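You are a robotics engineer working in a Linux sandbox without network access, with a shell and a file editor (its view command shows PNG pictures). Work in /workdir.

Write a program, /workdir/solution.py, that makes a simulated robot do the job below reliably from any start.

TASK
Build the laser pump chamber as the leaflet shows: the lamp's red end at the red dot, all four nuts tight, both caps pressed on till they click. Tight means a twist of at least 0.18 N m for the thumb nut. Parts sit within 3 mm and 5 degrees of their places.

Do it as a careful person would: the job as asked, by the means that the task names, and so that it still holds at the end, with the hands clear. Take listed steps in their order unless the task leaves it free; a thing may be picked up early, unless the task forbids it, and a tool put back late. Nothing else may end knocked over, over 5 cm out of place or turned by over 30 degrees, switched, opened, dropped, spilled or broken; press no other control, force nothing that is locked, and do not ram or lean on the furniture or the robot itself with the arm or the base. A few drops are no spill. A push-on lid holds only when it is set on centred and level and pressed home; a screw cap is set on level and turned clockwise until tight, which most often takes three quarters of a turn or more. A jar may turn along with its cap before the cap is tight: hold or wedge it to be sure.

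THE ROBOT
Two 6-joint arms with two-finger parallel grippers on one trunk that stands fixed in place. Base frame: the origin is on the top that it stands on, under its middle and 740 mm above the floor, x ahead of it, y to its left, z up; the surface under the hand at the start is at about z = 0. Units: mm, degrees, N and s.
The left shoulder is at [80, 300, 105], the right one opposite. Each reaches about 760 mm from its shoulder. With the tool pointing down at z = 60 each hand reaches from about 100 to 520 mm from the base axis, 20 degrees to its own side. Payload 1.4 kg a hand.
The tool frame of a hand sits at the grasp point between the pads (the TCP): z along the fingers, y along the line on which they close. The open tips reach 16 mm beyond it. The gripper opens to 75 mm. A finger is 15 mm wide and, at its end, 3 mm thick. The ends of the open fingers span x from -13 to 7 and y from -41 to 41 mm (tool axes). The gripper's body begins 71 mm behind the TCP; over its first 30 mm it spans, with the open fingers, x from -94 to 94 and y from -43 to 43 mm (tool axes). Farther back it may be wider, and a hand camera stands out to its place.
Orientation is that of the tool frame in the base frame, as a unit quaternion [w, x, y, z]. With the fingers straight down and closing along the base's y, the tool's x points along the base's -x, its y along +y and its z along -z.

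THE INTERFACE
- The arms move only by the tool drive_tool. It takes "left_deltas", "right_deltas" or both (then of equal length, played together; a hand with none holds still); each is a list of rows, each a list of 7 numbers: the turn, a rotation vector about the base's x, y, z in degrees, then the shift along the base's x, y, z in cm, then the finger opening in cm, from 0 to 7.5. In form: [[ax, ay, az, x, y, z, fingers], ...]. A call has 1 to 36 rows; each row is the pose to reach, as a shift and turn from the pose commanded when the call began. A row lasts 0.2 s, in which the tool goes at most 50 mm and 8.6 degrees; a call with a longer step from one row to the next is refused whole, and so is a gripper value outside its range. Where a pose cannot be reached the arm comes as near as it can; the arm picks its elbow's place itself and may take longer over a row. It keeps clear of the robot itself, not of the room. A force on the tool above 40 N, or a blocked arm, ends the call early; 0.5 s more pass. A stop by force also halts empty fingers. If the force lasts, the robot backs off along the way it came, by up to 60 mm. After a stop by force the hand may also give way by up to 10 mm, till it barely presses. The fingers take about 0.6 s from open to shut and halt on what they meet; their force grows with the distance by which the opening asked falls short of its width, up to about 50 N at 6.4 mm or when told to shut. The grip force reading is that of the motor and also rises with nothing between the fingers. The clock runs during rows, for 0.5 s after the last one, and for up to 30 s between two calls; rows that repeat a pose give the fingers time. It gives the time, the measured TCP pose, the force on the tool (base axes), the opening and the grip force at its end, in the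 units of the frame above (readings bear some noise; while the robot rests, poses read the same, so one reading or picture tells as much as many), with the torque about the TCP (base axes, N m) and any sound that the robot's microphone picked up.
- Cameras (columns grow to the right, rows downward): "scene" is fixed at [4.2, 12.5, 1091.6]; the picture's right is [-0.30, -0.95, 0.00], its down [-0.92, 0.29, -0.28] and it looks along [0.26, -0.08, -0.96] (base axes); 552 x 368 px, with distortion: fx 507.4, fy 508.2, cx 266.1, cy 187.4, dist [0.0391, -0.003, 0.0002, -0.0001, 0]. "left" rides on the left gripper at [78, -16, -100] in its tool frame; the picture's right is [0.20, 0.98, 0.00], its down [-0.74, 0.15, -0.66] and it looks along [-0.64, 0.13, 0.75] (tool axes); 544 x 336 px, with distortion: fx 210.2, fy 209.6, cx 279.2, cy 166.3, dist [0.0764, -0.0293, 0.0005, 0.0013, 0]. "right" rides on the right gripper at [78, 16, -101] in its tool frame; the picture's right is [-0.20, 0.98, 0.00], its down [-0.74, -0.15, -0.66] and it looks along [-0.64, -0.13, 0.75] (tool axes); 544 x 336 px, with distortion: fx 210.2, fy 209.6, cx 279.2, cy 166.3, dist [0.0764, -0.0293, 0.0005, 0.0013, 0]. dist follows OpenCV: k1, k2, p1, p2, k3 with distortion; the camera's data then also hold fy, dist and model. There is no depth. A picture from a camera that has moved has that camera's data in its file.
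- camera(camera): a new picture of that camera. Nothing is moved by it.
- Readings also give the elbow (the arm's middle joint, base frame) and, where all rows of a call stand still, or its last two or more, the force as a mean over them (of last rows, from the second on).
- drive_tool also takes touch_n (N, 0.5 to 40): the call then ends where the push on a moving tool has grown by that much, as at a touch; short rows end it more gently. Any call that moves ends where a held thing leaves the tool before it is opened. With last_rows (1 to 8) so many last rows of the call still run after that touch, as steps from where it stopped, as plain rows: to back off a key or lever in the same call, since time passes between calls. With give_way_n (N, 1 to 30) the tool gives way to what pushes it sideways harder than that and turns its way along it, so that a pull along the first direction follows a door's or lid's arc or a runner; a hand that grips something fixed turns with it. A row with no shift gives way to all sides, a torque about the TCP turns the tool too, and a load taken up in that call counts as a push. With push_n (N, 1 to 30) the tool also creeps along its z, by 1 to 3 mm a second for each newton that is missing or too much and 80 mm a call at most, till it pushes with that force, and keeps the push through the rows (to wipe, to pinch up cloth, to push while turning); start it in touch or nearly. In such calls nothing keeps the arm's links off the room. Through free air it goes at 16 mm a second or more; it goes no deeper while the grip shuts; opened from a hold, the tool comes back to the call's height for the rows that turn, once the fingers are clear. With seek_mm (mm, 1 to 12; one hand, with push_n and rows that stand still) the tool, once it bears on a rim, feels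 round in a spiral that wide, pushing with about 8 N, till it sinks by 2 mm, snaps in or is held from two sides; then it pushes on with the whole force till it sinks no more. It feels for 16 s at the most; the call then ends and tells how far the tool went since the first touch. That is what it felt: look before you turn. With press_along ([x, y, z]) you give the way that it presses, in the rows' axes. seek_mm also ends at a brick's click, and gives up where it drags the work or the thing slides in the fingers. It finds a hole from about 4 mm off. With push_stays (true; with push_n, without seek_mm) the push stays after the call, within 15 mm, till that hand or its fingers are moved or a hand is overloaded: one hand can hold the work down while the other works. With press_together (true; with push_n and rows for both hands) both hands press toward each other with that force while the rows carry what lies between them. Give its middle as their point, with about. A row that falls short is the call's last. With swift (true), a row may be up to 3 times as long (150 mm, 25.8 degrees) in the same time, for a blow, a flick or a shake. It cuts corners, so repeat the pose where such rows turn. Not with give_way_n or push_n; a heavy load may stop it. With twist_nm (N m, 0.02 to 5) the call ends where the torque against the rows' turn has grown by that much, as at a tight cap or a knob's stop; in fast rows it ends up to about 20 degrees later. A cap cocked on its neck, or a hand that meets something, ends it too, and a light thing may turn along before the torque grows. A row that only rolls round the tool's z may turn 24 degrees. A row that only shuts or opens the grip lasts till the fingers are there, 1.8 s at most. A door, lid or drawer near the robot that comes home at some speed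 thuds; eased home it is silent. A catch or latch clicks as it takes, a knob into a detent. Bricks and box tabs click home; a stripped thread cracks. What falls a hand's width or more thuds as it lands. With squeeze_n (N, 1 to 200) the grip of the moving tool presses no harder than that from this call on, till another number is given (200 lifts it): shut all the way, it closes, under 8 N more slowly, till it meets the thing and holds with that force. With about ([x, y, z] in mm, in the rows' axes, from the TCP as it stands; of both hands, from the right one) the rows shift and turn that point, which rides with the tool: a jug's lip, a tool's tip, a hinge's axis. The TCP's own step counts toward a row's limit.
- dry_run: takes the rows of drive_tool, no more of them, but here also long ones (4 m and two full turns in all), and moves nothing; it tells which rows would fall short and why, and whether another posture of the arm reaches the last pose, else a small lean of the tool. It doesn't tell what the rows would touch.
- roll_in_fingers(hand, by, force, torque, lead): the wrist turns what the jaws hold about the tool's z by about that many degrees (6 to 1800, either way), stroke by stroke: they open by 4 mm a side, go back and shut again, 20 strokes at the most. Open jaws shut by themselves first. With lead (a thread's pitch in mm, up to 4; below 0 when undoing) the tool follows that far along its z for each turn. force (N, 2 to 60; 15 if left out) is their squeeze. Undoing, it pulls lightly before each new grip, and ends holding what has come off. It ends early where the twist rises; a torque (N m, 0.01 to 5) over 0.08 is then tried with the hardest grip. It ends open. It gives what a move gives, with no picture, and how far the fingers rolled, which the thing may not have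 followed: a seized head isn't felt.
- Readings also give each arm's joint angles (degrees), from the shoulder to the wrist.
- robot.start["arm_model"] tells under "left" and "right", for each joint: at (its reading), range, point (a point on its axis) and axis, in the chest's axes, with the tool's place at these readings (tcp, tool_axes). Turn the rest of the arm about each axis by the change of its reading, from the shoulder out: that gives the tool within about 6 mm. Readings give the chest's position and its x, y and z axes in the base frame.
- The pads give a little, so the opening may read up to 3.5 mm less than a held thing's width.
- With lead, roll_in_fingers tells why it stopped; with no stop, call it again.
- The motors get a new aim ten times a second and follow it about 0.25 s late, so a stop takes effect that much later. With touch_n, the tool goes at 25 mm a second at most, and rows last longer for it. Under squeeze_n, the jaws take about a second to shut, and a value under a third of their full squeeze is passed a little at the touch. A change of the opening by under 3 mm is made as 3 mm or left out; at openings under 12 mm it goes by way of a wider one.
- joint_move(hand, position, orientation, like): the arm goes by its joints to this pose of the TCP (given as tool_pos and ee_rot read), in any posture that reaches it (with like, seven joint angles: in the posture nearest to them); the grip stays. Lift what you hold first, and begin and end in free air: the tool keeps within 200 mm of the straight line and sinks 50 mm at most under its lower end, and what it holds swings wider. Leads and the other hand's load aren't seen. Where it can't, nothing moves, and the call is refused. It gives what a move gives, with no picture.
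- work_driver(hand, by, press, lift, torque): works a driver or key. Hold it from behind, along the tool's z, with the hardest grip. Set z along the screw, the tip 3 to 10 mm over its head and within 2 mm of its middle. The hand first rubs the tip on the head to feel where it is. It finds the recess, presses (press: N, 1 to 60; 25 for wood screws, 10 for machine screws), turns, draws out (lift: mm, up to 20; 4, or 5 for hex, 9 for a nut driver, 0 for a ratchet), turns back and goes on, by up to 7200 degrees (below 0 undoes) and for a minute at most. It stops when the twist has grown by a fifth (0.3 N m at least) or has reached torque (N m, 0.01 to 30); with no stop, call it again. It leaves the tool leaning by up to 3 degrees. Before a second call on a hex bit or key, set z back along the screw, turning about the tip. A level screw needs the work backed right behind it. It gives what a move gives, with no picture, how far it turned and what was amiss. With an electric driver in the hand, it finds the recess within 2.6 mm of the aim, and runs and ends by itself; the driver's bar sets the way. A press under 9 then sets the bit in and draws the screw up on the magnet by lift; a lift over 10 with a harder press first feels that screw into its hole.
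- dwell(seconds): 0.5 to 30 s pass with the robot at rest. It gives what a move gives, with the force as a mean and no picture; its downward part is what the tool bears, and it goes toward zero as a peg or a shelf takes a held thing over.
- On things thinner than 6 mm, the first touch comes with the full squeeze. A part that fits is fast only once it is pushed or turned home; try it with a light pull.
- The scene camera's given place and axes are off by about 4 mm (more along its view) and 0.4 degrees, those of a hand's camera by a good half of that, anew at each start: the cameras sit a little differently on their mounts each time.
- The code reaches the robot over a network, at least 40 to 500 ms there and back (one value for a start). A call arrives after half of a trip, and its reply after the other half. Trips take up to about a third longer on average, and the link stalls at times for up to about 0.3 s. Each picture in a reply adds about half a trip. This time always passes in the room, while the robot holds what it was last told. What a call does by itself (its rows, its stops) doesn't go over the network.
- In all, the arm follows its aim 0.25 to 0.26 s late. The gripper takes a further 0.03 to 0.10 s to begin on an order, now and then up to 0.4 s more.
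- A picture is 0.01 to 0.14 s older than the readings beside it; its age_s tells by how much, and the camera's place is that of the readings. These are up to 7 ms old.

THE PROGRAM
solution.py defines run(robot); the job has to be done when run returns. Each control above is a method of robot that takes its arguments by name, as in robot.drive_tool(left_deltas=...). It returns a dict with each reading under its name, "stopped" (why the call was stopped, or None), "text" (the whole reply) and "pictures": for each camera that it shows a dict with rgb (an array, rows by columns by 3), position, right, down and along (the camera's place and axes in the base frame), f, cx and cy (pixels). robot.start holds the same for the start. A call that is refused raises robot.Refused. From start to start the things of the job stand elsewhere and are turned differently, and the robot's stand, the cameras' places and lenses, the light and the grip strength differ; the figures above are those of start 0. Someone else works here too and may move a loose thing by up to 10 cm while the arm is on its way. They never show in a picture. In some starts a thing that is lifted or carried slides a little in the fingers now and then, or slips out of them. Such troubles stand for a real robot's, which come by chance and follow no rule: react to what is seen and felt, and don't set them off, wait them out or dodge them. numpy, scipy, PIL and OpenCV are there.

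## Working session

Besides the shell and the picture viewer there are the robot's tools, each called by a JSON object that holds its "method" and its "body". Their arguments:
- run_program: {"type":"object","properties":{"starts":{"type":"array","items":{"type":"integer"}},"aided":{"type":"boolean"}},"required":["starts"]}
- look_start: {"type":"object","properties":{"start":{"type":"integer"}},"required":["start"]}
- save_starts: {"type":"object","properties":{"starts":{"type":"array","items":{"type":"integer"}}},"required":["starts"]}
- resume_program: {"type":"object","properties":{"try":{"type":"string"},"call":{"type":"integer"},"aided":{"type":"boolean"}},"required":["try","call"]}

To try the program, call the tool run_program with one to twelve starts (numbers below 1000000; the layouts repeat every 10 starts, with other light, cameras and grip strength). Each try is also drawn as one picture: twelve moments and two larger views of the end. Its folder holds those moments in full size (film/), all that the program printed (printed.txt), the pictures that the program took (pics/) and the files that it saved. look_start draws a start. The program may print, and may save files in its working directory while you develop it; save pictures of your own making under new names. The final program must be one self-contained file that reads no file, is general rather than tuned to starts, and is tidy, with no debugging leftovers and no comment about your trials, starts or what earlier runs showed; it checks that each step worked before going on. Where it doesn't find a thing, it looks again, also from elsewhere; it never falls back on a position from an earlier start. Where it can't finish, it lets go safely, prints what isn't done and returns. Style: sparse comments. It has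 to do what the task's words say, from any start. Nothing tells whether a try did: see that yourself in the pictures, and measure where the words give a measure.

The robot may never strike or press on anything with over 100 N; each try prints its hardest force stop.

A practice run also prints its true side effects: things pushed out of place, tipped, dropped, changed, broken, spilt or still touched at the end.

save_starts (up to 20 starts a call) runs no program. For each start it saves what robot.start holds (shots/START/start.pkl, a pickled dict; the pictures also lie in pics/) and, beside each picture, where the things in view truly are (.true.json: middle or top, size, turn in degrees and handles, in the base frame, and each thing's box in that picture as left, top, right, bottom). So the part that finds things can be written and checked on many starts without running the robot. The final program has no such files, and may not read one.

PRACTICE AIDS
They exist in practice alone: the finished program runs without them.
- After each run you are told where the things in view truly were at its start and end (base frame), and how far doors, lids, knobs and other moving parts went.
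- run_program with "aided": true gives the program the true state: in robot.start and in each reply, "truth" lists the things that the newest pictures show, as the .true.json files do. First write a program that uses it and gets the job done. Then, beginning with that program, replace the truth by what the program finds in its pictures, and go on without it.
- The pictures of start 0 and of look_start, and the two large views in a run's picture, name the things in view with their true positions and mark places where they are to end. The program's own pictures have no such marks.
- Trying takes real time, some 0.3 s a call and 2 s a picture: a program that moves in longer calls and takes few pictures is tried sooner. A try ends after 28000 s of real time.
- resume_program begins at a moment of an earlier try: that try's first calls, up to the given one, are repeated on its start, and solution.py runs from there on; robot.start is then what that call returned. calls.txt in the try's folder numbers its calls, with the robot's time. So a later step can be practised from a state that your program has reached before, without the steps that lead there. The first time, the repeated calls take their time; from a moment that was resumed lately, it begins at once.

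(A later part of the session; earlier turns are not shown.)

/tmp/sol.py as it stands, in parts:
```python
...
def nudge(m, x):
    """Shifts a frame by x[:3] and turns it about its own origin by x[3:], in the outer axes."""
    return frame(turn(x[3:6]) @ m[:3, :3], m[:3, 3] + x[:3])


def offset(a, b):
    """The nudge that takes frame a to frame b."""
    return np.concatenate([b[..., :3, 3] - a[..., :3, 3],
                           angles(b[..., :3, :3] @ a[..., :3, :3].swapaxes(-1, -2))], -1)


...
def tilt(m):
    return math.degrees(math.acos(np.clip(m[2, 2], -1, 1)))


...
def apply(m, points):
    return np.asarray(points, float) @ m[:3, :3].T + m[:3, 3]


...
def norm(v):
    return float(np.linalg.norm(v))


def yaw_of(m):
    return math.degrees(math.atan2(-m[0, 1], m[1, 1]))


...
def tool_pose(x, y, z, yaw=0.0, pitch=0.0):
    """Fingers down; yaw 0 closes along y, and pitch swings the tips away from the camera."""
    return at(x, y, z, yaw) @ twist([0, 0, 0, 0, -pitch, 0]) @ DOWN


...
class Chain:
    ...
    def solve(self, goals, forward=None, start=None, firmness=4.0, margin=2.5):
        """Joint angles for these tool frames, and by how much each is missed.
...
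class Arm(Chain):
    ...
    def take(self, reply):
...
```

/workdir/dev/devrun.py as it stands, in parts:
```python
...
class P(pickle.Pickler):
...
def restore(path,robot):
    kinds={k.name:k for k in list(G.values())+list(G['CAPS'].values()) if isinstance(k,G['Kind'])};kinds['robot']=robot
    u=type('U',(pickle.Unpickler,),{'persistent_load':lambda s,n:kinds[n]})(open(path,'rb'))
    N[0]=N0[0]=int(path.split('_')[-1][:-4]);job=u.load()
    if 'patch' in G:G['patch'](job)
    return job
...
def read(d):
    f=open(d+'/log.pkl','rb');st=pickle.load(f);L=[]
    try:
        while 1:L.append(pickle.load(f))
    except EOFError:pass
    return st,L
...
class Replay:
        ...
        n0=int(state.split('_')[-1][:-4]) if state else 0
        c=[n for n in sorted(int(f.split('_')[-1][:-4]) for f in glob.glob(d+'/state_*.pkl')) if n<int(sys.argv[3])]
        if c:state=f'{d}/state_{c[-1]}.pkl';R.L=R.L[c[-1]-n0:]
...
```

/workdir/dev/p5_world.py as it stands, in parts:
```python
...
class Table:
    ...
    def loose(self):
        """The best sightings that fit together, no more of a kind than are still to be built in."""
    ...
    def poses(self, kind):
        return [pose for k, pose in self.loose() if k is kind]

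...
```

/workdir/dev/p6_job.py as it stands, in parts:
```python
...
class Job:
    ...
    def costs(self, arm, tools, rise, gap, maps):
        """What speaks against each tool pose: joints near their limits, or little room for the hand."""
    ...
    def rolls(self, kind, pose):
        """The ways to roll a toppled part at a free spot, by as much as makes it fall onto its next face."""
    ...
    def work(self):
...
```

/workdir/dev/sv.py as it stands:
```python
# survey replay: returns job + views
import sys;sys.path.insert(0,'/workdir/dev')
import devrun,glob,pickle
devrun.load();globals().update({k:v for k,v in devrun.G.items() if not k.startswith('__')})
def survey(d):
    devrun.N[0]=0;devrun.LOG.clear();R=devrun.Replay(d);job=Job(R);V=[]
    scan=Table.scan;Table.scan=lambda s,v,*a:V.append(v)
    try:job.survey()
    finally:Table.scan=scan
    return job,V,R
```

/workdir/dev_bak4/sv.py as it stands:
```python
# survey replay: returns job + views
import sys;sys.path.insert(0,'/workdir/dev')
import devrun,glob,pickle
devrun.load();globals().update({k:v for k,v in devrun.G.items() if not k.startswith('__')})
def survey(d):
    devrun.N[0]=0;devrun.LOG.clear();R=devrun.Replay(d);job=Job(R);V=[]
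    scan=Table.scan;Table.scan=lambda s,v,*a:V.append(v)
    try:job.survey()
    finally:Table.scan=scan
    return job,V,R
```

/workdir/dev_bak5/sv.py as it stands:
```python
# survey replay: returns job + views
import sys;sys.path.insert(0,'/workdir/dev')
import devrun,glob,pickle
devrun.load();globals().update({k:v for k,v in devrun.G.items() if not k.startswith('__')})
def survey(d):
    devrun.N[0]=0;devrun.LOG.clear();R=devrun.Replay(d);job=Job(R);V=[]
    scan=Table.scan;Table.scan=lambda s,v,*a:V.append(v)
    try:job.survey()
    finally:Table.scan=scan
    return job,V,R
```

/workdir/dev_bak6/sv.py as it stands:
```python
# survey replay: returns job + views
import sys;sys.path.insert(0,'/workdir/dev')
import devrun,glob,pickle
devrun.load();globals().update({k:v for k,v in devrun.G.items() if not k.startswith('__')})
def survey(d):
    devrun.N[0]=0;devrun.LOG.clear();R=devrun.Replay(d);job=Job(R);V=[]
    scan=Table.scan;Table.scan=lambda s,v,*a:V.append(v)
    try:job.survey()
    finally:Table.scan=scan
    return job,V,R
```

```bash
cd /workdir; cat > /tmp/t8.py <<'E'
exec(open('/workdir/dev/sv.py').read())
d='runs/026_start58'
R=devrun.Replay(d);R.L=R.L[85:];R.upto=109
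job=devrun.restore(d+'/state_85.pkl',R)
try:job.work()
except devrun.End:pass
import pickle
devrun.P(open('/tmp/s58.pkl','wb')).dump(job)
tb=job.table;print([(k.name,m[:3,3].round(),round(tilt(m))) for k,m in tb.loose()][:3])
pose=tb.poses(SADDLE)[0];kind=SADDLE
maps=job.maps((kind,pose))
x,y,_=pose[:3,2];print(pose.round(2))
middle=at(*apply(pose,kind.middle),math.degrees(math.atan2(-x,y)))
for arm,yaw,lean in itertools.product(job.arms,(0,180),(0,12)):
    grasp=tool_pose(0,0,1,yaw,lean)@at(0,0,-16);t=np.array([middle@grasp]);q,miss=arm.solve(t)
    print(arm.side,yaw,lean,job.costs(arm,t,30,40,maps),miss,q.round(),round(yaw_of(t[0])))
print(len(list(job.rolls(kind,pose))))
E
OMP_NUM_THREADS=1 python3 /tmp/t8.py; python3 - <<'E'
import cv2
im=cv2.imread('/workdir/runs/026_start58/film.png');print(im.shape)
E
```

```text
Trouble with the left saddle: the saddle cannot be gripped where it seems to lie.
[('blue cap', array([440.,  40.,  -1.]), 0), ('orange cap', array([449., 110.,  -0.]), 0), ('thumb nut', array([442., -12.,  -0.]), 0)]
(1000, 1280, 3)Traceback (most recent call last):
  File "/tmp/t8.py", line 10, in <module>
    pose=tb.poses(SADDLE)[0];kind=SADDLE
         ~~~~~~~~~~~~~~~~^^^
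IndexError: list index out of range
```

```bash
cd /workdir; n(){ awk -F'[# ]' -v a=$2 -v b=$3 '$2>=a&&$2<=b' runs/026_start$1/notes.txt | cut -c1-170; }; echo 50; n 50 360 400; echo 51; n 51 95 135;  n 51 378 405; echo 53; n 53 540 575
```

```text
50
#363 refit thumb nut 0.84 1.00 0.94 [-0.1 -0.5 0.5 0.0 -0.1 -0.0] Terr[3.1 -0.8 0.8]y-67t0
#363 PLACED far right thumb nut 0.84 [-0.1 -0.5 0.5 0.0 -0.1 0.0] T[369.0 -54.0 77.0]y-67t0
#363 CHECKPOINT
#365 plan thumb nut 3.56 left 0.02 [-0.0 -0.0 19.0] -75.00 -1.28
#366 lagging [-13.4 9.3 1.0 2.5 2.9 -0.7] [2.4 -1.9 1.0]
#368 refit thumb nut 0.66 1.00 0.93 [0.5 -1.1 -0.0 -0.0 -0.0 -0.0] Terr[4.7 -2.2 0.3]y-65t0
#371 PRINT Trouble with the near left thumb nut: the thumb nut did not come between the fingers.
#375 lagging [8.9 -4.3 -0.5 1.5 -2.0 0.3] [1.9 -0.3 0.3]
#377 plan thumb nut 5.42 right 10.01 [-2.0 -2.0 19.7] 45.00 118.72
#379 refit thumb nut 0.79 1.00 0.93 [-0.7 0.9 0.1 0.0 -0.1 0.0] Terr[1.4 -0.5 -0.7]y-78t0
#382 refit thumb nut 0.83 1.00 0.93 [-0.3 0.2 0.2 -0.0 0.0 -0.0] Terr[1.1 -0.3 -0.6]y-78t0
#384 gripped [1.2 -0.1 -1.6 0.1 0.0 -0.5] [-0.5 -0.1 1.9 -0.2 -0.1 0.0] 24.90
#386 hold thumb nut 0.91 [-0.3 0.1 -0.2 -0.0 -0.1 0.0] 24.90 Terr[1.3 0.2 0.6]y-78t1
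#387 lagging [-1.4 1.2 -4.7 -0.5 0.3 0.4] [-0.5 0.9 -0.5]
#390 hold thumb nut 0.91 [-0.0 0.0 0.1 0.0 0.0 -0.0] 24.90 Terr[5.5 1.5 0.8]y-3t1
#392   down 9.20 [0.5 -0.8 -5.4 0.3 -0.1 -0.0]
#393   home [-0.8 -0.7 -7.8 -0.7 0.5 0.1]
#393   window 26 2
#396   pulled 2.08
#400 EVENT None stopped in row 16 (right hand): the torque grew by the amount asked; the commanded pose is False
#400   stroke 110.00 -0.03 24.60 [3.0 3.9 -1.9 -0.2 0.0 -85.5]
51
#97 gripped [0.3 0.4 -2.3 0.0 0.2 -0.1] [0.9 -0.2 2.1 -0.2 -0.2 0.1] 53.60
#99 hold flat reflector 0.58 [-0.6 0.3 0.4 -0.3 -0.2 -0.4] 53.60 Terr[-0.3 -0.4 0.2]y3t1
#102 base 0.57 [0.6 -0.8 1.5 -0.1 0.0 -0.1 0.0 0.0 0.0]
#102 hold flat reflector 0.52 [-0.4 -0.1 0.1 -0.2 1.1 0.1] 53.60 Terr[0.6 -1.4 -1.3]y-91t0
#104   down 24 [0.9 0.9 -18.0 -0.1 0.0 0.1]
#106   home [-0.2 0.7 -2.0 0.5 0.5 -0.1]
#107 base 0.54 [-0.5 -1.2 -0.2 0.1 0.2 -0.1 0.0 0.0 0.0]
#107 hold flat reflector 0.44 [-0.9 -0.1 -0.1 0.0 0.2 -0.2] 53.60 Terr[0.4 -2.0 -0.6]y-90t1
#107   seated [-0.4 1.4 -2.5 0.3 0.5 -0.3]
#108   AGAIN Terr[0.4 -2.0 -0.6]y-90t1
#112 base 0.55 [0.8 0.8 1.4 -0.2 0.2 0.1 0.0 0.0 -0.0]
#112 hold flat reflector 0.54 [0.9 -0.1 -0.0 0.2 -0.3 0.4] 53.60 Terr[0.6 -0.1 -0.0]y-90t1
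#114   down 24 [1.4 0.7 -18.2 -0.2 -0.0 0.1]
#116   home [-0.1 1.8 -0.9 0.3 0.3 0.0]
#117 base 0.56 [-1.3 -0.9 -1.0 0.0 0.2 -0.1 0.0 0.0 0.0]
#117 hold flat reflector 0.47 [-0.1 0.1 -0.4 -0.3 -0.0 -0.4] 53.60 Terr[-0.7 -0.9 -0.6]y-90t1
#117   seated [-0.8 1.2 -2.0 0.3 0.6 -0.4]
#118   AGAIN Terr[-0.7 -0.9 -0.6]y-90t1
#122 base 0.54 [0.4 0.8 1.8 -0.3 0.1 -0.1 0.0 0.0 0.0]
#122 hold flat reflector 0.53 [0.3 -0.1 0.2 0.3 0.1 0.4] 53.60 Terr[-0.1 -1.5 -0.4]y-90t1
#124   down 24 [0.8 0.3 -22.7 0.3 0.1 0.2]
#125   rub 24 [-1.0 0.3 -22.8 0.6 0.6 -0.1]
#126   rub 24 [0.1 0.9 -18.5 0.3 -0.1 0.3]
#128   home [-0.0 1.6 -1.0 0.7 0.3 0.2]
#129 base 0.54 [-0.5 -0.8 -1.2 0.2 0.1 -0.1 0.0 0.0 0.0]
#129 hold flat reflector 0.47 [-0.9 -0.1 -0.0 -0.1 0.9 -0.1] 53.60 Terr[-0.5 -1.4 -0.4]y-90t1
#129   seated [-0.4 0.8 -2.2 -0.1 0.3 0.1]
#130   AGAIN Terr[-0.5 -1.4 -0.4]y-90t1
#134 base 0.57 [0.3 -0.3 1.7 -0.2 0.1 -0.1 0.0 0.0 0.0]
#134 hold flat reflector 0.53 [0.9 0.0 -0.0 0.0 -0.4 0.1] 53.60 Terr[-0.1 -0.3 -0.4]y-90t2
#381   stroke 2072.50 0.25 24.70 [1.0 -0.4 1.3 0.1 -0.1 -2.7]
#385   stroke 2265.00 0.10 24.70 [4.5 -3.9 0.2 -0.9 -1.2 -1.6]
#389 EVENT None stopped in row 25 (right hand): the held thing left the tool; the commanded pose is now th False
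#389   stroke 2450.00 0.01 0.00 [-14.6 12.2 1.8 2.5 3.0 -8.6]
#399   torque 0.04 [0.0 1.3 1.8 1.6 2.2 3.9 3.5]
#404 refit thumb nut 0.83 1.00 0.95 [0.1 -0.2 0.0 -0.0 0.0 0.0] Terr[0.5 -0.5 0.6]y-5t0
#404 PLACED far right thumb nut 0.83 [0.1 -0.2 0.0 -0.0 0.0 -0.0] T[369.0 -104.0 77.0]y-5t0
#404 CHECKPOINT
#405 plan thumb nut 3.94 right 5.00 [-1.2 -0.7 19.4] 30.00 104.91
53
#541   torque 0.04 [0.0 1.5 2.3 1.8 1.2 1.7 2.4 2.8 3.0 3.1 3.6]
#546 refit thumb nut 0.72 0.99 0.91 [0.1 0.1 0.5 0.2 0.2 -0.0] Terr[-0.6 -0.5 1.1]y-137t0
#546 PLACED near left thumb nut 0.72 [0.1 0.1 0.5 0.2 0.2 -0.0] T[297.0 54.0 77.0]y-137t0
#546 CHECKPOINT
#547 plan thumb nut 6.29 left 15.02 [-2.1 3.6 19.9] -60.00 14.97
#549 base 0.31 [0.4 0.5 -1.5 -0.0 0.3 -0.1 -0.2 -0.0 0.1]
#549 refit thumb nut 0.24 1.00 0.62 [1.9 1.0 -0.2 0.0 0.0 -0.0] Terr[1.7 1.0 -0.1]y-103t0
#549 PRINT Trouble with the far left thumb nut: the thumb nut is not where it was.
#553 plan thumb nut 7.52 left 20.08 [-2.7 4.7 19.9] -60.01 29.97
#555 base 0.23 [0.0 -1.7 1.9 0.1 0.1 0.6 -0.2 0.0 0.2]
#555 refit thumb nut 0.26 1.00 0.00 [7.6 0.7 0.4 -0.0 0.0 -0.0] Terr[14.6 -4.0 2.1]y-103t0
#555 PRINT Trouble with the far left thumb nut: the thumb nut is not where it was.
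#559 plan thumb nut 6.23 left 14.85 [-2.1 3.6 19.9] -60.00 14.97
#561 base 0.75 [-1.3 1.1 -2.9 0.8 0.1 -0.0 0.1 0.1 0.1]
#561 refit thumb nut 0.17 1.00 0.21 [1.3 3.0 -0.3 -0.0 0.0 0.0] Terr[-14.5 16.4 -4.8]y-103t0
#561 PRINT Trouble with the far left thumb nut: the thumb nut is not where it was.
#565 plan thumb nut 6.29 left 14.97 [-2.1 3.6 19.9] -60.00 14.97
#566 lagging [1.6 -1.4 6.3 -0.5 -0.8 -0.0] [-4.2 4.1 -1.7]
#568 base 0.72 [3.8 -1.4 2.3 -0.3 -0.5 -0.0 0.2 -0.0 0.1]
#568 refit thumb nut 0.72 1.00 0.94 [1.6 -1.3 0.8 -0.0 -0.0 -0.0] Terr[-0.5 -0.7 -0.6]y-103t0
#571 refit thumb nut 0.71 1.00 0.94 [-2.3 1.1 -2.0 0.1 0.0 0.0] Terr[-2.9 0.4 -2.7]y-103t0
#574 gripped [0.8 -1.6 -2.0 0.1 -0.2 -0.3] [0.6 0.0 1.0 0.0 -0.0 0.3] 24.50
```

```bash
cd /workdir; cat dev/d1.py | head -30; python3 dev/d1.py runs/026_start50 364 376 q; python3 dev/d1.py runs/026_start53 547 570 q; cat rp.sh
```

```text
import sys;sys.path.insert(0,'/workdir/dev')
import devrun,numpy as np
st,L=devrun.read(sys.argv[1])
a,b=int(sys.argv[2]),int(sys.argv[3])
np.set_printoptions(suppress=True,linewidth=220,precision=1)
import os
n0=int(open(sys.argv[1]+'/from.txt').read().split('_')[-1][:-4]) if os.path.exists(sys.argv[1]+'/from.txt') else 0
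for i,(n,k,r) in enumerate(L,n0+1):
    if a<=i<=b:
        if isinstance(r,str): print(i,n,'REFUSED',r);continue
        if n=='dry_run':print(i,'dry',r['text'][:150]);continue
        if n=='camera':print(i,'camera',k);continue
        side='left' if 'left_deltas' in k or k.get('hand')=='left' else 'right'
        rows=k.get(side+'_deltas')
        print(i,n,side,len(rows) if rows else '',np.array(rows[-1]) if rows else '',{x:y for x,y in k.items() if 'deltas' not in x},'t',r['clock'],'pos',np.array(r[side+'_tool_pos']),'F',np.array(r[side+'_contact_force']),'M',r[side+'_moment'],'gap',r[side+'_finger_gap'],'q',np.array(r[side+'_joint angles']) if len(sys.argv)>4 else '',(r['stopped'] or '')[:110],{x:y for x,y in r.items() if not x.startswith(('left','right','chest')) and x not in ('stopped','text','clock','truth','pictures')} or '')
        if len(sys.argv)>4 and sys.argv[4]=='t':print('    ',r['text'][:int(sys.argv[5]) if len(sys.argv)>5 else 300].replace('\n',' | '))
364 drive_tool right 21 [ -4.7   6.  -95.3  -3.2 -28.5   1.    3.3] {} t 891.2 pos [ 333.  -338.4  125.7] F [1.7 0.3 1.1] M [0.0, 0.02, 0.03] gap 33.4 q [-8.  10.1  0.  93.4 76.4 87.8 -7.9]  
365 dry every row is in reach
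366 drive_tool left 17 [  2.1  -1.1 -74.8  12.6 -30.9  -6.8   5.6] {} t 896.0 pos [459.9  21.7  59.5] F [ 2.4 -1.9  1. ] M [-0.1, -0.24, 0.02] gap 55.7 q [ 37.6  56.2   0.   36.   79.1  89.7 -33.9]  
367 drive_tool left 2 [ 2.6  2.9 -0.8 -1.4  1.   0.   5.6] {} t 897.4 pos [449.7  27.6  55.1] F [ 1.6 -1.4  0.2] M [-0.22, -0.26, 0.01] gap 55.7 q [ 37.9  55.3   0.   38.7  80.   89.7 -34.6]  
368 camera {'camera': 'left'}
369 drive_tool left 2 [ 1.1  0.9  0.2 -0.3  0.3 -0.9  4.2] {} t 899.7 pos [440.5  35.4  44.8] F [-1.3  2.  -2.3] M [-0.19, -0.21, -0.03] gap 41.8 q [ 37.9  55.2   0.   41.6  80.4  90.1 -34.5]  
370 drive_tool left 3 [-1.3 -1.4  0.4  0.7 -0.5 -2.1  4.2] {'touch_n': 12} t 901.8 pos [435.3  41.3  29.1] F [ 3.5 -1.1  1.2] M [-0.04, -0.03, -0.02] gap 41.8 q [ 37.9  54.6   0.   46.5  77.8  90.5 -34.2]  
371 drive_tool left 3 [0.  0.2 0.  0.  0.  2.9 4.2] {} t 903.3 pos [452.6  26.9  55.1] F [-3.2  3.  -1.7] M [-0.24, -0.36, -0.01] gap 41.8 q [ 37.9  55.6   0.   38.1  79.7  90.5 -34.2]  
372 drive_tool left 2 [-3.4 -4.4 -0.   1.7 -1.4 -0.3  4.2] {} t 904.7 pos [454.4  25.1  53.7] F [ 2.3 -2.1  0.7] M [0.04, 0.02, 0.0] gap 41.8 q [ 38.   55.8   0.   38.2  79.   90.4 -34.1]  
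373 drive_tool left 2 [0.  0.  0.  0.  0.  0.  5.1] {'squeeze_n': 200} t 906.2 pos [454.2  25.1  53.7] F [ 2.  -1.   0.5] M [-0.05, 0.0, 0.0] gap 50.6 q [ 38.   55.8   0.   38.2  79.   90.4 -34.1]  
374 drive_tool left 2 [-0.3 -0.3  0.1  0.2 -0.2  0.9  5.1] {} t 907.6 pos [463.   18.5  62.7] F [-3.5  3.4 -3.2] M [-0.14, -0.16, 0.01] gap 50.6 q [ 37.9  56.2   0.   35.2  78.7  90.4 -34.1]  
375 drive_tool left 17 [ -2.7   6.6  74.8 -14.4  32.2   6.2   5.1] {} t 912.9 pos [309.2 344.9 124.1] F [ 1.9 -0.3  0.3] M [-0.02, 0.03, -0.07] gap 50.6 q [ -9.9   3.7   0.  100.7  73.8  88.6  -7.3]  
376 drive_tool left 2 [ 1.6 -2.3  0.2  1.  -0.5  0.1  5.1] {} t 914.3 pos [319.1 339.6 124.2] F [ 0.1 -0.6 -0.8] M [0.0, 0.0, -0.02] gap 50.6 q [ -8.3   3.4   0.  100.7  71.7  89.3  -5.2]  
547 dry every row is in reach
548 drive_tool left 14 [ -5.2 -16.1 -56.3  19.2  -4.8  -5.1   5.6] {} t 1265.4 pos [491.2  -0.5  66.3] F [-2.7  1.8  0.3] M [-0.07, -0.11, -0.01] gap 56.2 q [ 34.6  64.8   0.   17.6  80.7  82.9 -24.5]  
549 camera {'camera': 'left'}
550 drive_tool left 2 [ 0.  -0.   0.3  0.  -0.2  0.1  5.6] {} t 1267.3 pos [491.   -0.5  70.5] F [ 1.2 -1.2 -0.6] M [0.06, 0.01, 0.01] gap 56.2 q [ 34.6  64.5   0.   17.3  81.   82.9 -24.4]  
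551 drive_tool left 2 [0.  0.  0.  0.  0.  0.  6.5] {'squeeze_n': 200} t 1268.7 pos [493.2  -3.1  73.8] F [ 0.5  0.5 -0.1] M [-0.09, -0.06, 0.0] gap 65.2 q [ 34.7  63.6   0.   18.5  79.6  82.8 -24.4]  
552 drive_tool left 2 [-1.2 -1.5  0.   0.1 -0.1  1.6  6.5] {} t 1269.9 pos [493.3  -3.1  83.1] F [ 0.4 -0.3 -1.3] M [-0.04, -0.05, 0.0] gap 65.2 q [ 34.6  62.8   0.   18.   79.9  82.7 -24.4]  
553 dry every row is in reach
554 drive_tool left 4 [-2.9 -1.1 -0.6  0.5  0.  -1.3  5.6] {} t 1272.7 pos [493.4  -1.7  68.8] F [ 6.6 -4.5  2.1] M [0.05, -0.03, 0.03] gap 56.2 q [ 33.9  55.3   0.   36.   68.7  80.7 -24.8]  
555 camera {'camera': 'left'}
556 drive_tool left 2 [ 1.   1.3  0.1 -0.5  0.  -0.1  5.6] {} t 1274.5 pos [491.7  -2.2  73.5] F [-0.5 -0.1 -0.4] M [0.0, -0.03, -0.04] gap 56.2 q [ 34.1  55.7   0.   34.2  70.4  80.7 -24.7]  
557 drive_tool left 2 [0.  0.  0.  0.  0.  0.  6.5] {'squeeze_n': 200} t 1275.9 pos [491.   -2.4  72.5] F [-2.4  1.   0. ] M [-0.03, -0.05, 0.0] gap 65.2 q [ 34.1  55.7   0.   34.4  70.3  80.8 -24.7]  
558 drive_tool left 2 [ 0.4  0.4  0.  -0.1  0.1  1.3  6.5] {} t 1277.1 pos [492.8  -2.8  90.1] F [-2.7  2.3 -2.3] M [-0.01, -0.04, -0.01] gap 65.2 q [ 34.   60.1   0.   21.9  78.   80.8 -24.8]  
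559 dry every row is in reach
560 drive_tool left 5 [ 3.6  1.3 -0.2 -1.8  1.5 -2.8  5.6] {} t 1280.1 pos [473.4  13.2  61.2] F [ 5.5 -3.7  0.6] M [0.05, 0.06, -0.06] gap 56.2 q [ 34.5  50.4   0.   46.3  67.   82.9 -25.1]  
561 camera {'camera': 'left'}
562 drive_tool left 2 [ 0.3  0.5  0.3 -0.   0.2 -0.   5.6] {} t 1281.9 pos [472.3  14.4  59.7] F [-0.6 -0.6 -1.1] M [-0.04, -0.02, 0.01] gap 56.2 q [ 34.5  50.4   0.   46.6  67.1  83.  -25.1]  
563 drive_tool left 2 [0.  0.  0.  0.  0.  0.  6.5] {'squeeze_n': 200} t 1283.1 pos [471.9  15.2  59.7] F [ 1.2 -1.9  0.8] M [0.03, 0.03, 0.0] gap 65.2 q [ 34.4  50.7   0.   46.1  67.7  82.9 -25.1]  
564 drive_tool left 2 [ 0.5  0.6  0.  -0.2  0.2  0.8  6.5] {} t 1284.3 pos [470.7  16.6  69.2] F [-2.7  0.5 -1.3] M [0.0, 0.0, 0.04] gap 65.2 q [ 34.4  51.7   0.   42.1  71.4  83.  -25.1]  
565 dry every row is in reach
566 drive_tool left 3 [-0.7 -1.3 -0.   1.6 -1.6 -0.8  5.6] {} t 1286.8 pos [485.2   1.7  54.2] F [-4.2  4.1 -1.7] M [-0.04, -0.02, 0.0] gap 56.2 q [ 34.9  60.    0.   29.9  74.6  83.3 -24.7]  
567 drive_tool left 2 [-0.7 -0.9 -0.   0.2 -0.1  0.8  5.6] {} t 1288.0 pos [487.   -0.8  62.9] F [ 3.  -2.1  0.4] M [0.04, 0.0, -0.02] gap 56.2 q [ 35.   60.2   0.   27.6  75.6  83.2 -24.7]  
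568 camera {'camera': 'left'}
569 drive_tool left 2 [-0.5 -0.4  0.2  0.6  0.  -1.1  4.2] {} t 1289.7 pos [492.3  -1.9  53.8] F [-2.9  2.1 -0.7] M [-0.02, -0.02, -0.03] gap 42.2 q [ 34.8  59.4   0.   31.4  71.7  83.3 -24.6]  
570 drive_tool left 3 [-0.1  0.4 -0.2  0.   0.2 -2.5  4.2] {'touch_n': 12} t 1291.7 pos [491.5   1.3  30.1] F [ 1.1 -0.9 -0.7] M [0.03, 0.02, 0.01] gap 42.2 q [ 34.4  56.9   0.   41.5  64.5  82.7 -24.7]  
#!/bin/bash
# rp.sh run from to [cols scale] : replay and show shots between calls
rm -f v/a.png; export OMP_NUM_THREADS=1; python3 dev/devrun.py $(ls -d runs/$1* | head -1) $3 $2 >/dev/null 2>/tmp/err.txt
F=$(ls /tmp/shots/* | awk -F'[/_]' -v a=$2 -v b=$3 '$4+0>=a && $4+0<=b'); echo $F | wc -w; tail -3 /tmp/err.txt
python3 mont.py v/a.png ${4:-3} ${5:-0.5} 0 $F
```

```bash
cd /workdir; cat > /tmp/t9.py <<'E'
import sys;sys.path.insert(0,'/workdir/dev')
import devrun,numpy as np
from scipy.spatial.transform import Rotation as Ro
np.set_printoptions(suppress=True,linewidth=220,precision=1)
for d in sys.argv[1:]:
    st,L=devrun.read(d);last={};mount={};out=[]
    def pose(r,s):
        w,x,y,z=r[s+'_ee_rot'];return Ro.from_quat([x,y,z,w]).as_matrix(),np.array(r[s+'_tool_pos'])
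    for s in('left','right'):
        R,p=pose(st,s);mount[s]=R.T@(np.array(st['pictures'][s]['position'])-p)
    n=0
    for i,(nm,k,r) in enumerate(L,1):
        if nm=='drive_tool':last=r
        if nm=='camera':
            s=k['camera'];R,p=pose(last,s);e=np.array(r['pictures'][s]['position'])-(p+R@mount[s]);n+=1
            if n==1:keys=list(r)
            if np.linalg.norm(e)>1.0:out.append((i,s[0],round(float(np.linalg.norm(e)),1),round(last[s+'_joint angles'][3])))
    print(d[-2:],n,out)
print(keys)
E
python3 /tmp/t9.py runs/026_start5*; python3 - <<'E'
import sys;sys.path.insert(0,'/workdir/dev')
import devrun
st,L=devrun.read('/workdir/runs/026_start50');print(st['arm_model']['left']['range'])
for i in (366,370,371):print(L[i-1][2]['text'][:330].replace('\n',' | '))
E
```

```text
50 110 [(12, 'r', 1.0, 80), (29, 'l', 1.9, 75), (31, 'l', 3.2, 81), (33, 'l', 1.8, 67), (35, 'l', 1.1, 54), (104, 'l', 3.2, 72), (110, 'l', 3.3, 81), (114, 'l', 3.1, 73), (118, 'l', 2.7, 116), (121, 'l', 2.7, 123), (125, 'l', 2.8, 119), (128, 'l', 3.1, 64), (132, 'l', 2.7, 69), (136, 'l', 2.9, 65), (140, 'l', 3.3, 129), (143, 'l', 3.3, 137), (147, 'l', 3.5, 133), (150, 'l', 3.0, 70), (154, 'l', 3.1, 75), (158, 'l', 2.9, 70), (171, 'l', 2.7, 64), (179, 'l', 2.7, 71), (183, 'l', 2.9, 63), (223, 'r', 2.2, 85), (231, 'r', 1.9, 94), (235, 'r', 1.7, 85), (368, 'l', 2.1, 39), (508, 'r', 1.2, 60), (512, 'l', 2.5, 39), (515, 'l', 2.7, 51), (520, 'l', 2.7, 41), (523, 'l', 1.1, 84), (637, 'l', 1.3, 82), (644, 'r', 1.6, 109), (654, 'l', 1.9, 52), (660, 'l', 2.1, 47), (663, 'l', 1.8, 57), (667, 'l', 2.1, 52), (747, 'l', 1.2, 57), (750, 'l', 1.3, 50), (761, 'l', 1.6, 95), (778, 'l', 1.5, 94), (782, 'l', 1.8, 52), (785, 'l', 1.7, 60), (790, 'l', 1.7, 56), (793, 'l', 4.3, 44), (810, 'l', 4.3, 43)]
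51 113 [(12, 'r', 1.2, 81), (18, 'r', 1.0, 79), (31, 'l', 1.7, 82), (102, 'l', 1.6, 57), (107, 'l', 1.7, 68), (108, 'l', 1.7, 68), (112, 'l', 1.8, 57), (117, 'l', 1.8, 66), (118, 'l', 1.8, 66), (122, 'l', 2.0, 57), (129, 'l', 1.5, 68), (130, 'l', 1.5, 68), (134, 'l', 1.7, 56), (140, 'l', 1.3, 68), (144, 'l', 2.0, 60), (147, 'l', 1.8, 114), (150, 'l', 2.0, 121), (154, 'l', 2.2, 118), (157, 'l', 1.6, 51), (161, 'l', 1.6, 58), (165, 'l', 2.0, 54), (169, 'l', 1.8, 125), (172, 'l', 2.4, 132), (177, 'l', 2.1, 128), (180, 'l', 1.7, 52), (184, 'l', 1.7, 56), (188, 'l', 2.0, 51), (202, 'l', 2.0, 52), (211, 'l', 1.6, 58), (215, 'l', 1.6, 46), (219, 'r', 1.1, 110), (245, 'r', 1.0, 71), (255, 'r', 1.2, 121), (316, 'r', 1.2, 85), (404, 'r', 1.3, 82), (419, 'r', 1.2, 70), (487, 'r', 1.2, 70), (490, 'r', 1.1, 46), (499, 'r', 1.0, 58), (579, 'r', 1.2, 58), (594, 'r', 1.1, 90), (687, 'r', 1.1, 88), (701, 'l', 2.2, 84), (719, 'l', 1.7, 83), (723, 'r', 1.1, 26), (726, 'r', 1.2, 43), (731, 'r', 1.1, 36)]
52 105 [(12, 'r', 1.2, 80), (29, 'l', 1.3, 75), (31, 'l', 2.2, 82), (33, 'l', 1.4, 67), (103, 'l', 2.6, 58), (108, 'l', 2.5, 66), (112, 'l', 2.6, 58), (127, 'r', 1.0, 75), (143, 'r', 1.7, 62), (160, 'r', 1.4, 83), (178, 'l', 2.3, 52), (184, 'l', 2.6, 62), (188, 'l', 2.8, 53), (444, 'r', 1.0, 58), (553, 'r', 1.1, 101), (619, 'r', 1.7, 95), (626, 'l', 1.1, 93)]
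53 118 [(29, 'l', 1.1, 74), (31, 'l', 1.9, 81), (40, 'r', 1.0, 101), (132, 'l', 1.7, 72), (140, 'l', 1.8, 78), (144, 'l', 1.8, 71), (148, 'l', 1.3, 116), (151, 'l', 1.9, 121), (155, 'l', 1.4, 117), (158, 'l', 1.9, 60), (162, 'l', 2.2, 65), (166, 'l', 2.0, 60), (170, 'l', 1.6, 124), (173, 'l', 1.3, 130), (177, 'l', 1.7, 126), (180, 'l', 1.9, 67), (184, 'l', 1.8, 75), (188, 'l', 2.0, 71), (191, 'l', 1.1, 67), (194, 'l', 1.1, 76), (202, 'l', 2.1, 60), (208, 'l', 1.8, 68), (212, 'l', 1.8, 59), (242, 'l', 1.9, 59), (249, 'l', 2.0, 59), (406, 'l', 1.4, 47), (414, 'l', 1.2, 48), (549, 'l', 1.8, 18), (555, 'l', 3.5, 36), (561, 'l', 1.2, 46), (568, 'l', 1.2, 28), (571, 'l', 1.4, 42), (576, 'l', 1.1, 36), (668, 'l', 1.1, 78), (755, 'l', 1.0, 66), (788, 'l', 2.1, 50), (791, 'l', 2.0, 60), (796, 'l', 2.3, 55), (799, 'l', 3.0, 40), (819, 'l', 2.8, 37)]
54 104 [(31, 'l', 2.4, 81), (33, 'l', 1.6, 67), (104, 'l', 2.4, 50), (110, 'l', 2.0, 62), (114, 'l', 1.9, 52), (118, 'l', 1.5, 118), (121, 'l', 1.6, 124), (124, 'l', 1.4, 120), (127, 'l', 2.5, 46), (131, 'l', 2.4, 51), (135, 'l', 2.2, 44), (138, 'l', 2.7, 129), (141, 'l', 2.5, 136), (146, 'l', 2.4, 132), (150, 'l', 2.6, 52), (154, 'l', 2.4, 59), (158, 'l', 2.6, 56), (173, 'l', 2.2, 43), (179, 'l', 2.1, 58), (183, 'l', 2.7, 46), (224, 'r', 1.1, 139), (381, 'r', 1.4, 74), (469, 'r', 1.2, 72), (473, 'l', 1.1, 44), (601, 'r', 1.4, 100), (685, 'r', 1.5, 99), (689, 'l', 1.3, 32), (692, 'l', 1.0, 48), (700, 'l', 2.5, 88), (719, 'l', 2.5, 86)]
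55 104 [(12, 'r', 1.1, 81), (14, 'r', 1.1, 67), (29, 'l', 1.6, 76), (31, 'l', 3.1, 81), (33, 'l', 1.2, 67), (92, 'l', 1.3, 74), (103, 'l', 2.4, 50), (109, 'l', 3.0, 59), (113, 'l', 3.0, 48), (117, 'l', 2.5, 116), (120, 'l', 2.4, 123), (124, 'l', 2.2, 119), (127, 'l', 2.8, 49), (131, 'l', 2.8, 49), (135, 'l', 2.8, 43), (138, 'l', 3.4, 128), (141, 'l', 3.4, 135), (146, 'l', 3.2, 130), (149, 'l', 2.4, 52), (153, 'l', 2.9, 55), (157, 'l', 3.0, 48), (168, 'l', 1.2, 47), (171, 'l', 3.1, 48), (176, 'l', 2.8, 56), (180, 'l', 2.7, 45), (209, 'r', 1.3, 74), (216, 'r', 2.0, 78), (276, 'r', 1.8, 73), (354, 'r', 2.3, 79), (433, 'r', 1.8, 79), (437, 'r', 1.4, 46), (440, 'r', 1.0, 56), (448, 'r', 1.7, 57), (544, 'r', 1.9, 56), (555, 'r', 1.1, 52), (558, 'r', 1.5, 92), (644, 'r', 1.3, 92), (648, 'l', 1.2, 47), (651, 'l', 1.1, 57), (656, 'l', 1.1, 51), (685, 'r', 1.4, 38), (690, 'r', 1.5, 21), (693, 'r', 1.0, 117)]
56 106 [(29, 'l', 1.6, 75), (31, 'l', 2.7, 80), (33, 'l', 1.6, 67), (77, 'r', 1.4, 110), (116, 'l', 2.9, 70), (121, 'l', 2.9, 78), (125, 'l', 2.9, 70), (129, 'l', 2.8, 108), (132, 'l', 2.5, 115), (137, 'l', 3.4, 109), (140, 'l', 2.6, 63), (144, 'l', 2.6, 67), (148, 'l', 2.5, 61), (151, 'l', 2.5, 117), (154, 'l', 2.9, 125), (159, 'l', 2.5, 119), (162, 'l', 2.4, 69), (166, 'l', 2.6, 74), (170, 'l', 2.6, 69), (176, 'l', 1.1, 72), (184, 'l', 2.4, 60), (192, 'l', 2.4, 70), (196, 'l', 2.1, 61), (286, 'r', 1.1, 68), (370, 'r', 1.1, 67), (478, 'l', 2.6, 42), (481, 'l', 2.5, 51), (486, 'l', 2.2, 45), (585, 'r', 1.2, 55), (589, 'r', 1.2, 82), (660, 'r', 1.2, 83), (667, 'l', 1.1, 59), (696, 'l', 3.3, 43), (699, 'l', 3.2, 54), (703, 'l', 3.0, 48), (706, 'l', 3.7, 43), (722, 'l', 3.6, 42)]
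57 102 [(10, 'r', 1.0, 76), (12, 'r', 1.4, 80), (14, 'r', 1.0, 67), (29, 'l', 1.5, 75), (31, 'l', 1.7, 81), (33, 'l', 1.2, 66), (101, 'l', 2.1, 66), (107, 'l', 2.0, 74), (111, 'l', 2.2, 66), (115, 'l', 2.7, 114), (118, 'l', 2.0, 122), (123, 'l', 2.2, 117), (127, 'l', 2.2, 58), (132, 'l', 2.0, 62), (136, 'l', 1.9, 56), (139, 'l', 2.1, 123), (142, 'l', 2.3, 131), (147, 'l', 2.2, 126), (150, 'l', 2.1, 62), (154, 'l', 2.4, 67), (158, 'l', 2.4, 61), (172, 'l', 2.0, 64), (181, 'l', 1.7, 62), (185, 'l', 1.5, 51), (271, 'r', 1.5, 68), (337, 'r', 1.3, 68), (421, 'l', 2.1, 38), (424, 'l', 1.4, 49), (428, 'l', 1.8, 43), (431, 'l', 1.4, 72), (514, 'l', 1.1, 75), (527, 'r', 1.1, 81), (616, 'r', 1.4, 80)]
58 60 [(12, 'r', 1.4, 81), (29, 'l', 1.3, 75), (31, 'l', 2.6, 80), (33, 'l', 1.7, 67), (35, 'l', 1.2, 54), (57, 'r', 1.2, 89), (105, 'r', 1.0, 109), (109, 'r', 1.3, 114), (115, 'r', 1.5, 115), (117, 'r', 1.2, 112), (121, 'r', 1.6, 116), (127, 'r', 1.5, 116), (133, 'r', 1.3, 116), (139, 'r', 1.6, 116), (145, 'r', 1.1, 116), (151, 'r', 1.2, 116), (157, 'r', 1.2, 116)]
59 144 [(27, 'l', 1.3, 73), (29, 'l', 1.7, 74), (31, 'l', 1.9, 81), (33, 'l', 1.1, 67), (44, 'r', 1.4, 107), (87, 'r', 1.1, 138), (90, 'r', 1.4, 146), (93, 'r', 1.2, 141), (123, 'l', 2.2, 68), (130, 'l', 1.7, 75), (131, 'l', 1.7, 75), (135, 'l', 1.7, 67), (140, 'l', 1.6, 76), (144, 'l', 1.9, 68), (148, 'l', 2.0, 108), (151, 'l', 1.9, 115), (156, 'l', 2.0, 111), (159, 'l', 1.8, 59), (164, 'l', 2.0, 61), (168, 'l', 1.7, 55), (171, 'l', 1.7, 118), (174, 'l', 1.9, 125), (177, 'l', 1.7, 121), (180, 'l', 1.7, 66), (184, 'l', 2.0, 73), (188, 'l', 2.1, 68), (197, 'l', 1.5, 72), (200, 'l', 2.0, 65), (207, 'l', 1.8, 74), (211, 'l', 1.9, 65), (249, 'r', 1.1, 135), (252, 'r', 1.2, 142), (255, 'r', 1.5, 138), (258, 'r', 1.6, 80), (265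, 'r', 1.1, 90), (266, 'r', 1.1, 90), (270, 'r', 1.1, 80), (279, 'r', 1.1, 89), (280, 'r', 1.1, 89), (284, 'r', 1.0, 80), (292, 'r', 1.5, 89), (293, 'r', 1.5, 89), (297, 'r', 1.1, 80), (305, 'r', 1.5, 89), (306, 'r', 1.5, 89), (324, 'r', 1.4, 67), (327, 'r', 1.4, 134), (330, 'r', 1.3, 142), (335, 'r', 1.1, 136), (342, 'r', 1.2, 82), (348, 'l', 1.1, 53), (351, 'l', 1.5, 61), (354, 'l', 1.6, 56), (366, 'l', 1.2, 63), (368, 'l', 2.6, 62), (371, 'l', 1.4, 54), (374, 'l', 1.5, 64), (379, 'l', 1.3, 57), (420, 'r', 1.8, 52), (431, 'r', 1.2, 73), (504, 'r', 1.2, 68), (508, 'l', 2.1, 54), (511, 'l', 2.2, 61), (516, 'l', 2.1, 55), (604, 'r', 1.1, 46), (689, 'r', 1.1, 41), (771, 'r', 1.2, 92), (807, 'l', 1.1, 70), (818, 'l', 1.0, 36)]
['stopped', 'text', 'taken', 'truth', 'pictures']
[[-148.0, 173.0], [-88.0, 118.0], [0.0, 0.0], [2.0, 175.0], [-88.0, 88.0], [2.0, 178.0], [-118.0, 118.0]]
clock: 896.0 | left_tool_pos: [459.9, 21.7, 59.5] | left_ee_rot: [0.076, 0.583, 0.809, -0.005] | left_contact_force: [2.4, -1.9, 1.0] | left_moment: [-0.1, -0.24, 0.02] | left_finger_gap: 55.7 | left_grip_force: 0.1 | left_joint angles: [37.6, 56.2, 0.0, 36.0, 79.1, 89.7, -33.9] | left_elbow: [250.1, 154.2, 252.0] | right_tool_pos: [332.8, -338.3
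clock: 901.8 | left_tool_pos: [435.3, 41.3, 29.1] | left_ee_rot: [0.009, 0.588, 0.808, 0.004] | left_contact_force: [3.5, -1.1, 1.2] | left_moment: [-0.04, -0.03, -0.02] | left_finger_gap: 41.8 | left_grip_force: 0.1 | left_joint angles: [37.9, 54.6, 0.0, 46.5, 77.8, 90.5, -34.2] | left_elbow: [246.2, 156.1, 257.9] | right_tool_pos: [332.7, -338.
clock: 903.3 | left_tool_pos: [452.6, 26.9, 55.1] | left_ee_rot: [0.057, 0.588, 0.807, 0.003] | left_contact_force: [-3.2, 3.0, -1.7] | left_moment: [-0.24, -0.36, -0.01] | left_finger_gap: 41.8 | left_grip_force: 0.1 | left_joint angles: [37.9, 55.6, 0.0, 38.1, 79.7, 90.5, -34.2] | left_elbow: [248.1, 154.1, 253.9] | right_tool_pos: [332.6, -338
```

```bash
cd /workdir; cat > /tmp/t10.py <<'E'
exec(open('/workdir/dev/sv.py').read())
np.set_printoptions(suppress=True,linewidth=220,precision=1)
def track(d):
    R=devrun.Replay(d);A={s:Arm(R,s) for s in('left','right')};cmd={s:A[s].read for s in A};out=[]
    for i,(nm,k,r) in enumerate(R.L,1):
        if nm!='drive_tool' or isinstance(r,str):continue
        s='left' if 'left_deltas' in k else 'right';a=A[s];row=np.array(k[s+'_deltas'][-1])
        q0=a.solve([a.read],a.nominal,a.q,margin=-20)[0][0];c0=a.solve([cmd[s]],a.nominal,q0,margin=-20)[0][0]
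        want=nudge(a.read,np.r_[row[3:6]*10,row[:3]])
        a.take(r);cmd[s]=nudge(cmd[s],np.r_[row[3:6]*10,row[:3]])
        q=a.solve([a.read],a.nominal,a.q,margin=-20)[0][0]
        qc=a.solve([cmd[s]],a.nominal,q,margin=-20)[0][0]
        out.append((i,s,q,qc-q,qc-c0,offset(a.read,want),a.stopped or a.short,a.force))
        if a.stopped or a.short:cmd[s]=a.read
    return out
if __name__=='__main__':
  for d,a,b in (('50',362,377),('53',547,572)):
    for o in track('runs/026_start'+d):
        if a<=o[0]<=b and o[1]=='left':print(o[0],'q',o[2][1:4],'lag',o[3],'move',o[4][1:4],'miss',o[5][:3],bool(o[6]))
E
OMP_NUM_THREADS=1 python3 /tmp/t10.py
```

```text
366 q [56.1 36.1 79.1] lag [ 0.1 -1.2  2.5  2.5 -0.  -0.3] move [ 51.6 -61.5   9.5] miss [-14.2   9.7  -0.5] False
367 q [55.5 38.4 80.2] lag [ 0.1 -1.2  1.7  4.5  0.2 -0.2] move [-0.7  1.5  3. ] miss [-4.   4.   4.8] False
369 q [55.2 41.6 80.4] lag [ 0.1 -0.5  0.2  3.6  0.1  0.1] move [ 0.3  1.7 -0.7] miss [ 6.5 -5.2  1. ] False
370 q [54.6 46.4 78. ] lag [-0.  -0.5  0.7 -0.7 -0.4  0.1] move [-0.5  5.3 -6.7] miss [ 12.1 -10.6  -5.1] False
371 q [55.7 38.  79.8] lag [-0.2  0.3 -0.9  5.8 -0.6 -0. ] move [  1.8 -10.    8.3] miss [-17.1  14.6   2.8] False
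372 q [55.9 37.9 79.2] lag [-0.2 -0.7  1.  -0.2 -0.4 -0.1] move [-0.8  1.8 -6.6] miss [ 15.7 -12.   -1.9] False
373 q [55.8 38.1 79.1] lag [-0.2 -0.6  0.9 -0.2 -0.4 -0.1] move [ 0. -0.  0.] miss [0.2 0.  0. ] False
374 q [56.4 34.8 79. ] lag [-0.1 -0.  -0.2  2.6 -0.3  0.1] move [ 1.2 -4.4  2.7] miss [-7.1  5.  -0.2] False
375 q [  3.8 100.6  73.9] lag [-0.5 -0.  -0.4  0.  -0.2 -0. ] move [-52.7  65.5  -7.7] miss [ 9.8 -4.5  0.8] False
376 q [  3.4 100.7  71.6] lag [-0.1  0.  -0.7  0.2  0.4  0.2] move [-0.3 -0.2 -2.1] miss [ 0.4 -0.1  1. ] False
548 q [64.8 17.8 80.6] lag [-0.1  1.3 -3.9  2.3 -0.5 -1.6] move [ 46.1 -67.4   8.7] miss [-0.5  1.1 -0.3] False
550 q [63.3 19.9 79.5] lag [ 0.1  2.9 -6.2  3.3 -0.2 -1.1] move [ 0.  -0.1 -0.1] miss [ 0.3 -2.  -3.4] False
551 q [62.9 20.  78.8] lag [ 0.   3.3 -6.3  4.1 -0.2 -1.1] move [-0.  0. -0.] miss [-2.2  2.6 -3.3] False
552 q [61.9 19.8 79. ] lag [ 0.1  3.6 -8.3  4.8 -0.2 -1.1] move [-0.6 -2.2  1. ] miss [ 1.3 -1.2  6.3] False
554 q [55.1 36.6 68.3] lag [-0.2 -0.7  0.3 -1.  -0.5 -1.6] move [-11.2  25.4 -16.4] miss [ 4.4 -1.2  1.3] False
556 q [55.6 34.4 70.2] lag [ 0.   0.4 -0.8  0.3 -0.2 -1.1] move [ 1.6 -3.2  3.2] miss [-3.3  0.5 -5.4] False
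557 q [55.8 34.3 70.4] lag [-0.1  0.2 -0.6  0.2 -0.4 -1.2] move [ 0. -0.  0.] miss [0.7 0.2 1. ] False
558 q [60.2 21.8 78.1] lag [ 0.1 -0.2  1.  -0.1 -0.1 -1.2] move [  3.9 -10.9   7.5] miss [-3.1  1.8 -4.5] False
560 q [50.5 46.2 67.1] lag [ 0.1 -0.3  1.  -0.6 -0.2 -1.4] move [ -9.7  24.4 -11.5] miss [ 1.2 -0.9  0.6] False
562 q [50.5 46.6 67.1] lag [-0.1  0.2 -0.1  0.2 -0.3 -1.1] move [ 0.4 -0.8  0.9] miss [0.6 0.4 1.4] False
563 q [50.7 46.1 67.7] lag [ 0.  -0.1  0.4 -0.4 -0.1 -1.2] move [ 0. -0.  0.] miss [ 0.4 -0.8  0. ] False
564 q [51.6 42.2 71.3] lag [ 0.1 -0.1  0.8 -0.5 -0.1 -1. ] move [ 0.9 -3.5  3.4] miss [-0.8  0.2 -1.5] False
566 q [60.2 29.6 74.8] lag [ 0.1 -0.7  0.5 -0.6 -0.1 -1. ] move [  7.9 -12.9   3.5] miss [ 1.5 -1.3  6.9] False
567 q [60.3 27.5 75.7] lag [-0.1 -1.3  1.7 -1.2 -0.1 -1. ] move [-0.5 -0.9  0.2] miss [ 0.1  1.5 -0.4] False
569 q [59.3 31.6 71.6] lag [-0.3 -0.9  1.3 -0.8 -0.6 -1.4] move [-0.6  3.8 -3.7] miss [ 0.3  1.4 -1.5] False
570 q [56.9 41.7 64.4] lag [-0.1 -0.3  0.3 -0.6 -0.4 -1.7] move [-1.8  9.  -6.9] miss [ 0.8 -1.6 -0.9] False
572 q [56.9 42.6 63.4] lag [ 0.1 -1.   1.7 -1.2 -0.2 -1.6] move [-0.7  2.3 -1.6] miss [-2.4 -0.4 -0.1] False
```

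```bash
cd /workdir; cat > /tmp/t11.py <<'E'
exec(open('/tmp/t10.py').read().replace("if __name__=='__main__':","if 0:"))
for d in sys.argv[1:]:
    O=track(d);st=sorted(glob.glob(d+'/state_*.pkl'),key=lambda f:int(f.split('_')[-1][:-4]))[-1]
    job=devrun.restore(st,devrun.Replay(d))
    for a in job.arms:
        o=[x for x in O if x[1]==a.side]
        q=np.array([x[2] for x in o]);lag=np.array([x[3] for x in o]);s=lag[:,1:4].sum(1)
        hi=np.argsort(-(q[:,3]+lag[:,3]))[:4]
        print(d[-2:],a.side[0],'err',a.errors[3:6],'max q4',q[:,3].max().round(1),'top cmds',[(o[i][0],round(q[i,3],1),round(s[i],1),round(q[i,5])) for i in hi].__repr__().replace('np.float64',''))
E
export OMP_NUM_THREADS=1; (python3 /tmp/t11.py runs/026_start5{0,1,2,3,4} > /tmp/o1 2>&1 & python3 /tmp/t11.py runs/026_start5{5,6,7,9} > /tmp/o2 2>&1; wait); cat /tmp/o1 /tmp/o2 | tr -d '()' | cut -c1-170
```

```text
50 r err [ 0.9  1.9 -1.5] max q4 84.2 top cmds [397, 84.2, -0.1, 108, 396, 84.2, -0.1, 108, 395, 84.1, -4.3, 108, 196, 83.9, 0.3, 35]
50 l err [ 5.3  0.1 -1.3] max q4 83.7 top cmds [621, 65.1, 67.6, 77, 371, 79.8, 5.2, -34, 367, 80.2, 5.0, -35, 528, 83.5, -3.7, -113]
51 r err [-1.6 -0.1 -2.3] max q4 86.1 top cmds [506, 86.1, -3.5, 91, 507, 86.0, 0.2, 91, 508, 85.7, 0.1, 91, 505, 85.4, 0.4, 91]
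51 l err [-2.3 -0.1 -0.2] max q4 84.7 top cmds [214, 84.7, 0.3, -38, 190, 84.4, -0.0, -1, 187, 81.6, -0.1, -35, 203, 81.2, -0.2, -38]
52 r err [ 0.6  1.6 -3.4] max q4 87.9 top cmds [457, 87.9, -0.2, 113, 456, 87.6, -0.0, 113, 455, 87.8, -4.2, 113, 454, 86.7, -0.1, 113]
52 l err [-2.6  1.2 -0.8] max q4 81.6 top cmds [22, 81.6, 0.5, 11, 176, 80.5, -1.5, -37, 113, 80.4, -0.1, -6, 189, 80.0, -0.1, -6]
53 r err [ 1.5 -0.9 -0.3] max q4 84.8 top cmds [301, 84.2, 0.1, 45, 103, 84.8, -0.3, 52, 226, 83.8, -0.2, 35, 225, 81.7, 0.3, 35]
53 l err [2.6 0.7 0.7] max q4 85.1 top cmds [653, 66.7, 61.2, 70, 822, 85.1, 0.0, -105, 818, 84.5, 0.7, -104, 821, 84.7, 0.4, -104]
54 r err [-2.6  0.2 -2.2] max q4 85.6 top cmds [195, 85.1, 0.3, 29, 196, 85.6, -0.2, 29, 386, 83.8, -2.9, 111, 206, 84.3, -0.1, 29]
54 l err [1.8 0.7 1.9] max q4 86.7 top cmds [490, 86.7, -0.5, -113, 491, 86.6, -0.4, -113, 489, 86.6, -4.7, -114, 160, 85.7, 0.2, -35]
55 r err [1.3 0.2 1.1] max q4 86.4 top cmds [454, 86.4, -0.3, 102, 455, 86.3, -0.3, 102, 453, 85.7, -4.3, 102, 452, 85.2, -0.0, 102]
55 l err [1.6 1.2 0.7] max q4 84.9 top cmds [115, 84.9, 0.6, -36, 134, 83.2, 0.7, -36, 156, 84.0, 0.2, -34, 179, 83.1, 0.3, -36]
56 r err [1.1 0.7 1.4] max q4 84.4 top cmds [208, 84.4, 0.1, 33, 233, 83.1, 0.0, 46, 209, 83.2, 0.1, 34, 220, 82.3, 0.3, 33]
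56 l err [ 3.3  1.1 -0.1] max q4 83.0 top cmds [725, 83.0, 0.6, -103, 695, 82.0, 0.4, -83, 476, 82.1, 0.7, 109, 721, 80.3, 0.7, -103]
57 r err [1.8 0.1 3.6] max q4 82.7 top cmds [196, 82.7, 0.3, 31, 208, 82.1, 0.1, 31, 197, 82.6, -0.2, 32, 3, 81.7, 0.0, 11]
57 l err [-1.8 -0.5  2. ] max q4 87.2 top cmds [686, 86.6, -0.1, 51, 184, 87.2, 0.1, -41, 436, 84.3, -2.7, -102, 437, 84.3, 0.2, -103]
59 r err [ 2.2 -0.3 -2.5] max q4 85.6 top cmds [672, 72.3, 8.5, -42, 669, 85.6, 0.2, 82, 665, 85.3, 0.3, 82, 668, 85.1, 0.4, 81]
59 l err [-0.8  0.1 -3. ] max q4 86.4 top cmds [837, 86.4, -0.1, 56, 393, 83.6, 0.2, 37, 824, 84.9, -0.0, 56, 167, 83.0, -0.2, -38]
```

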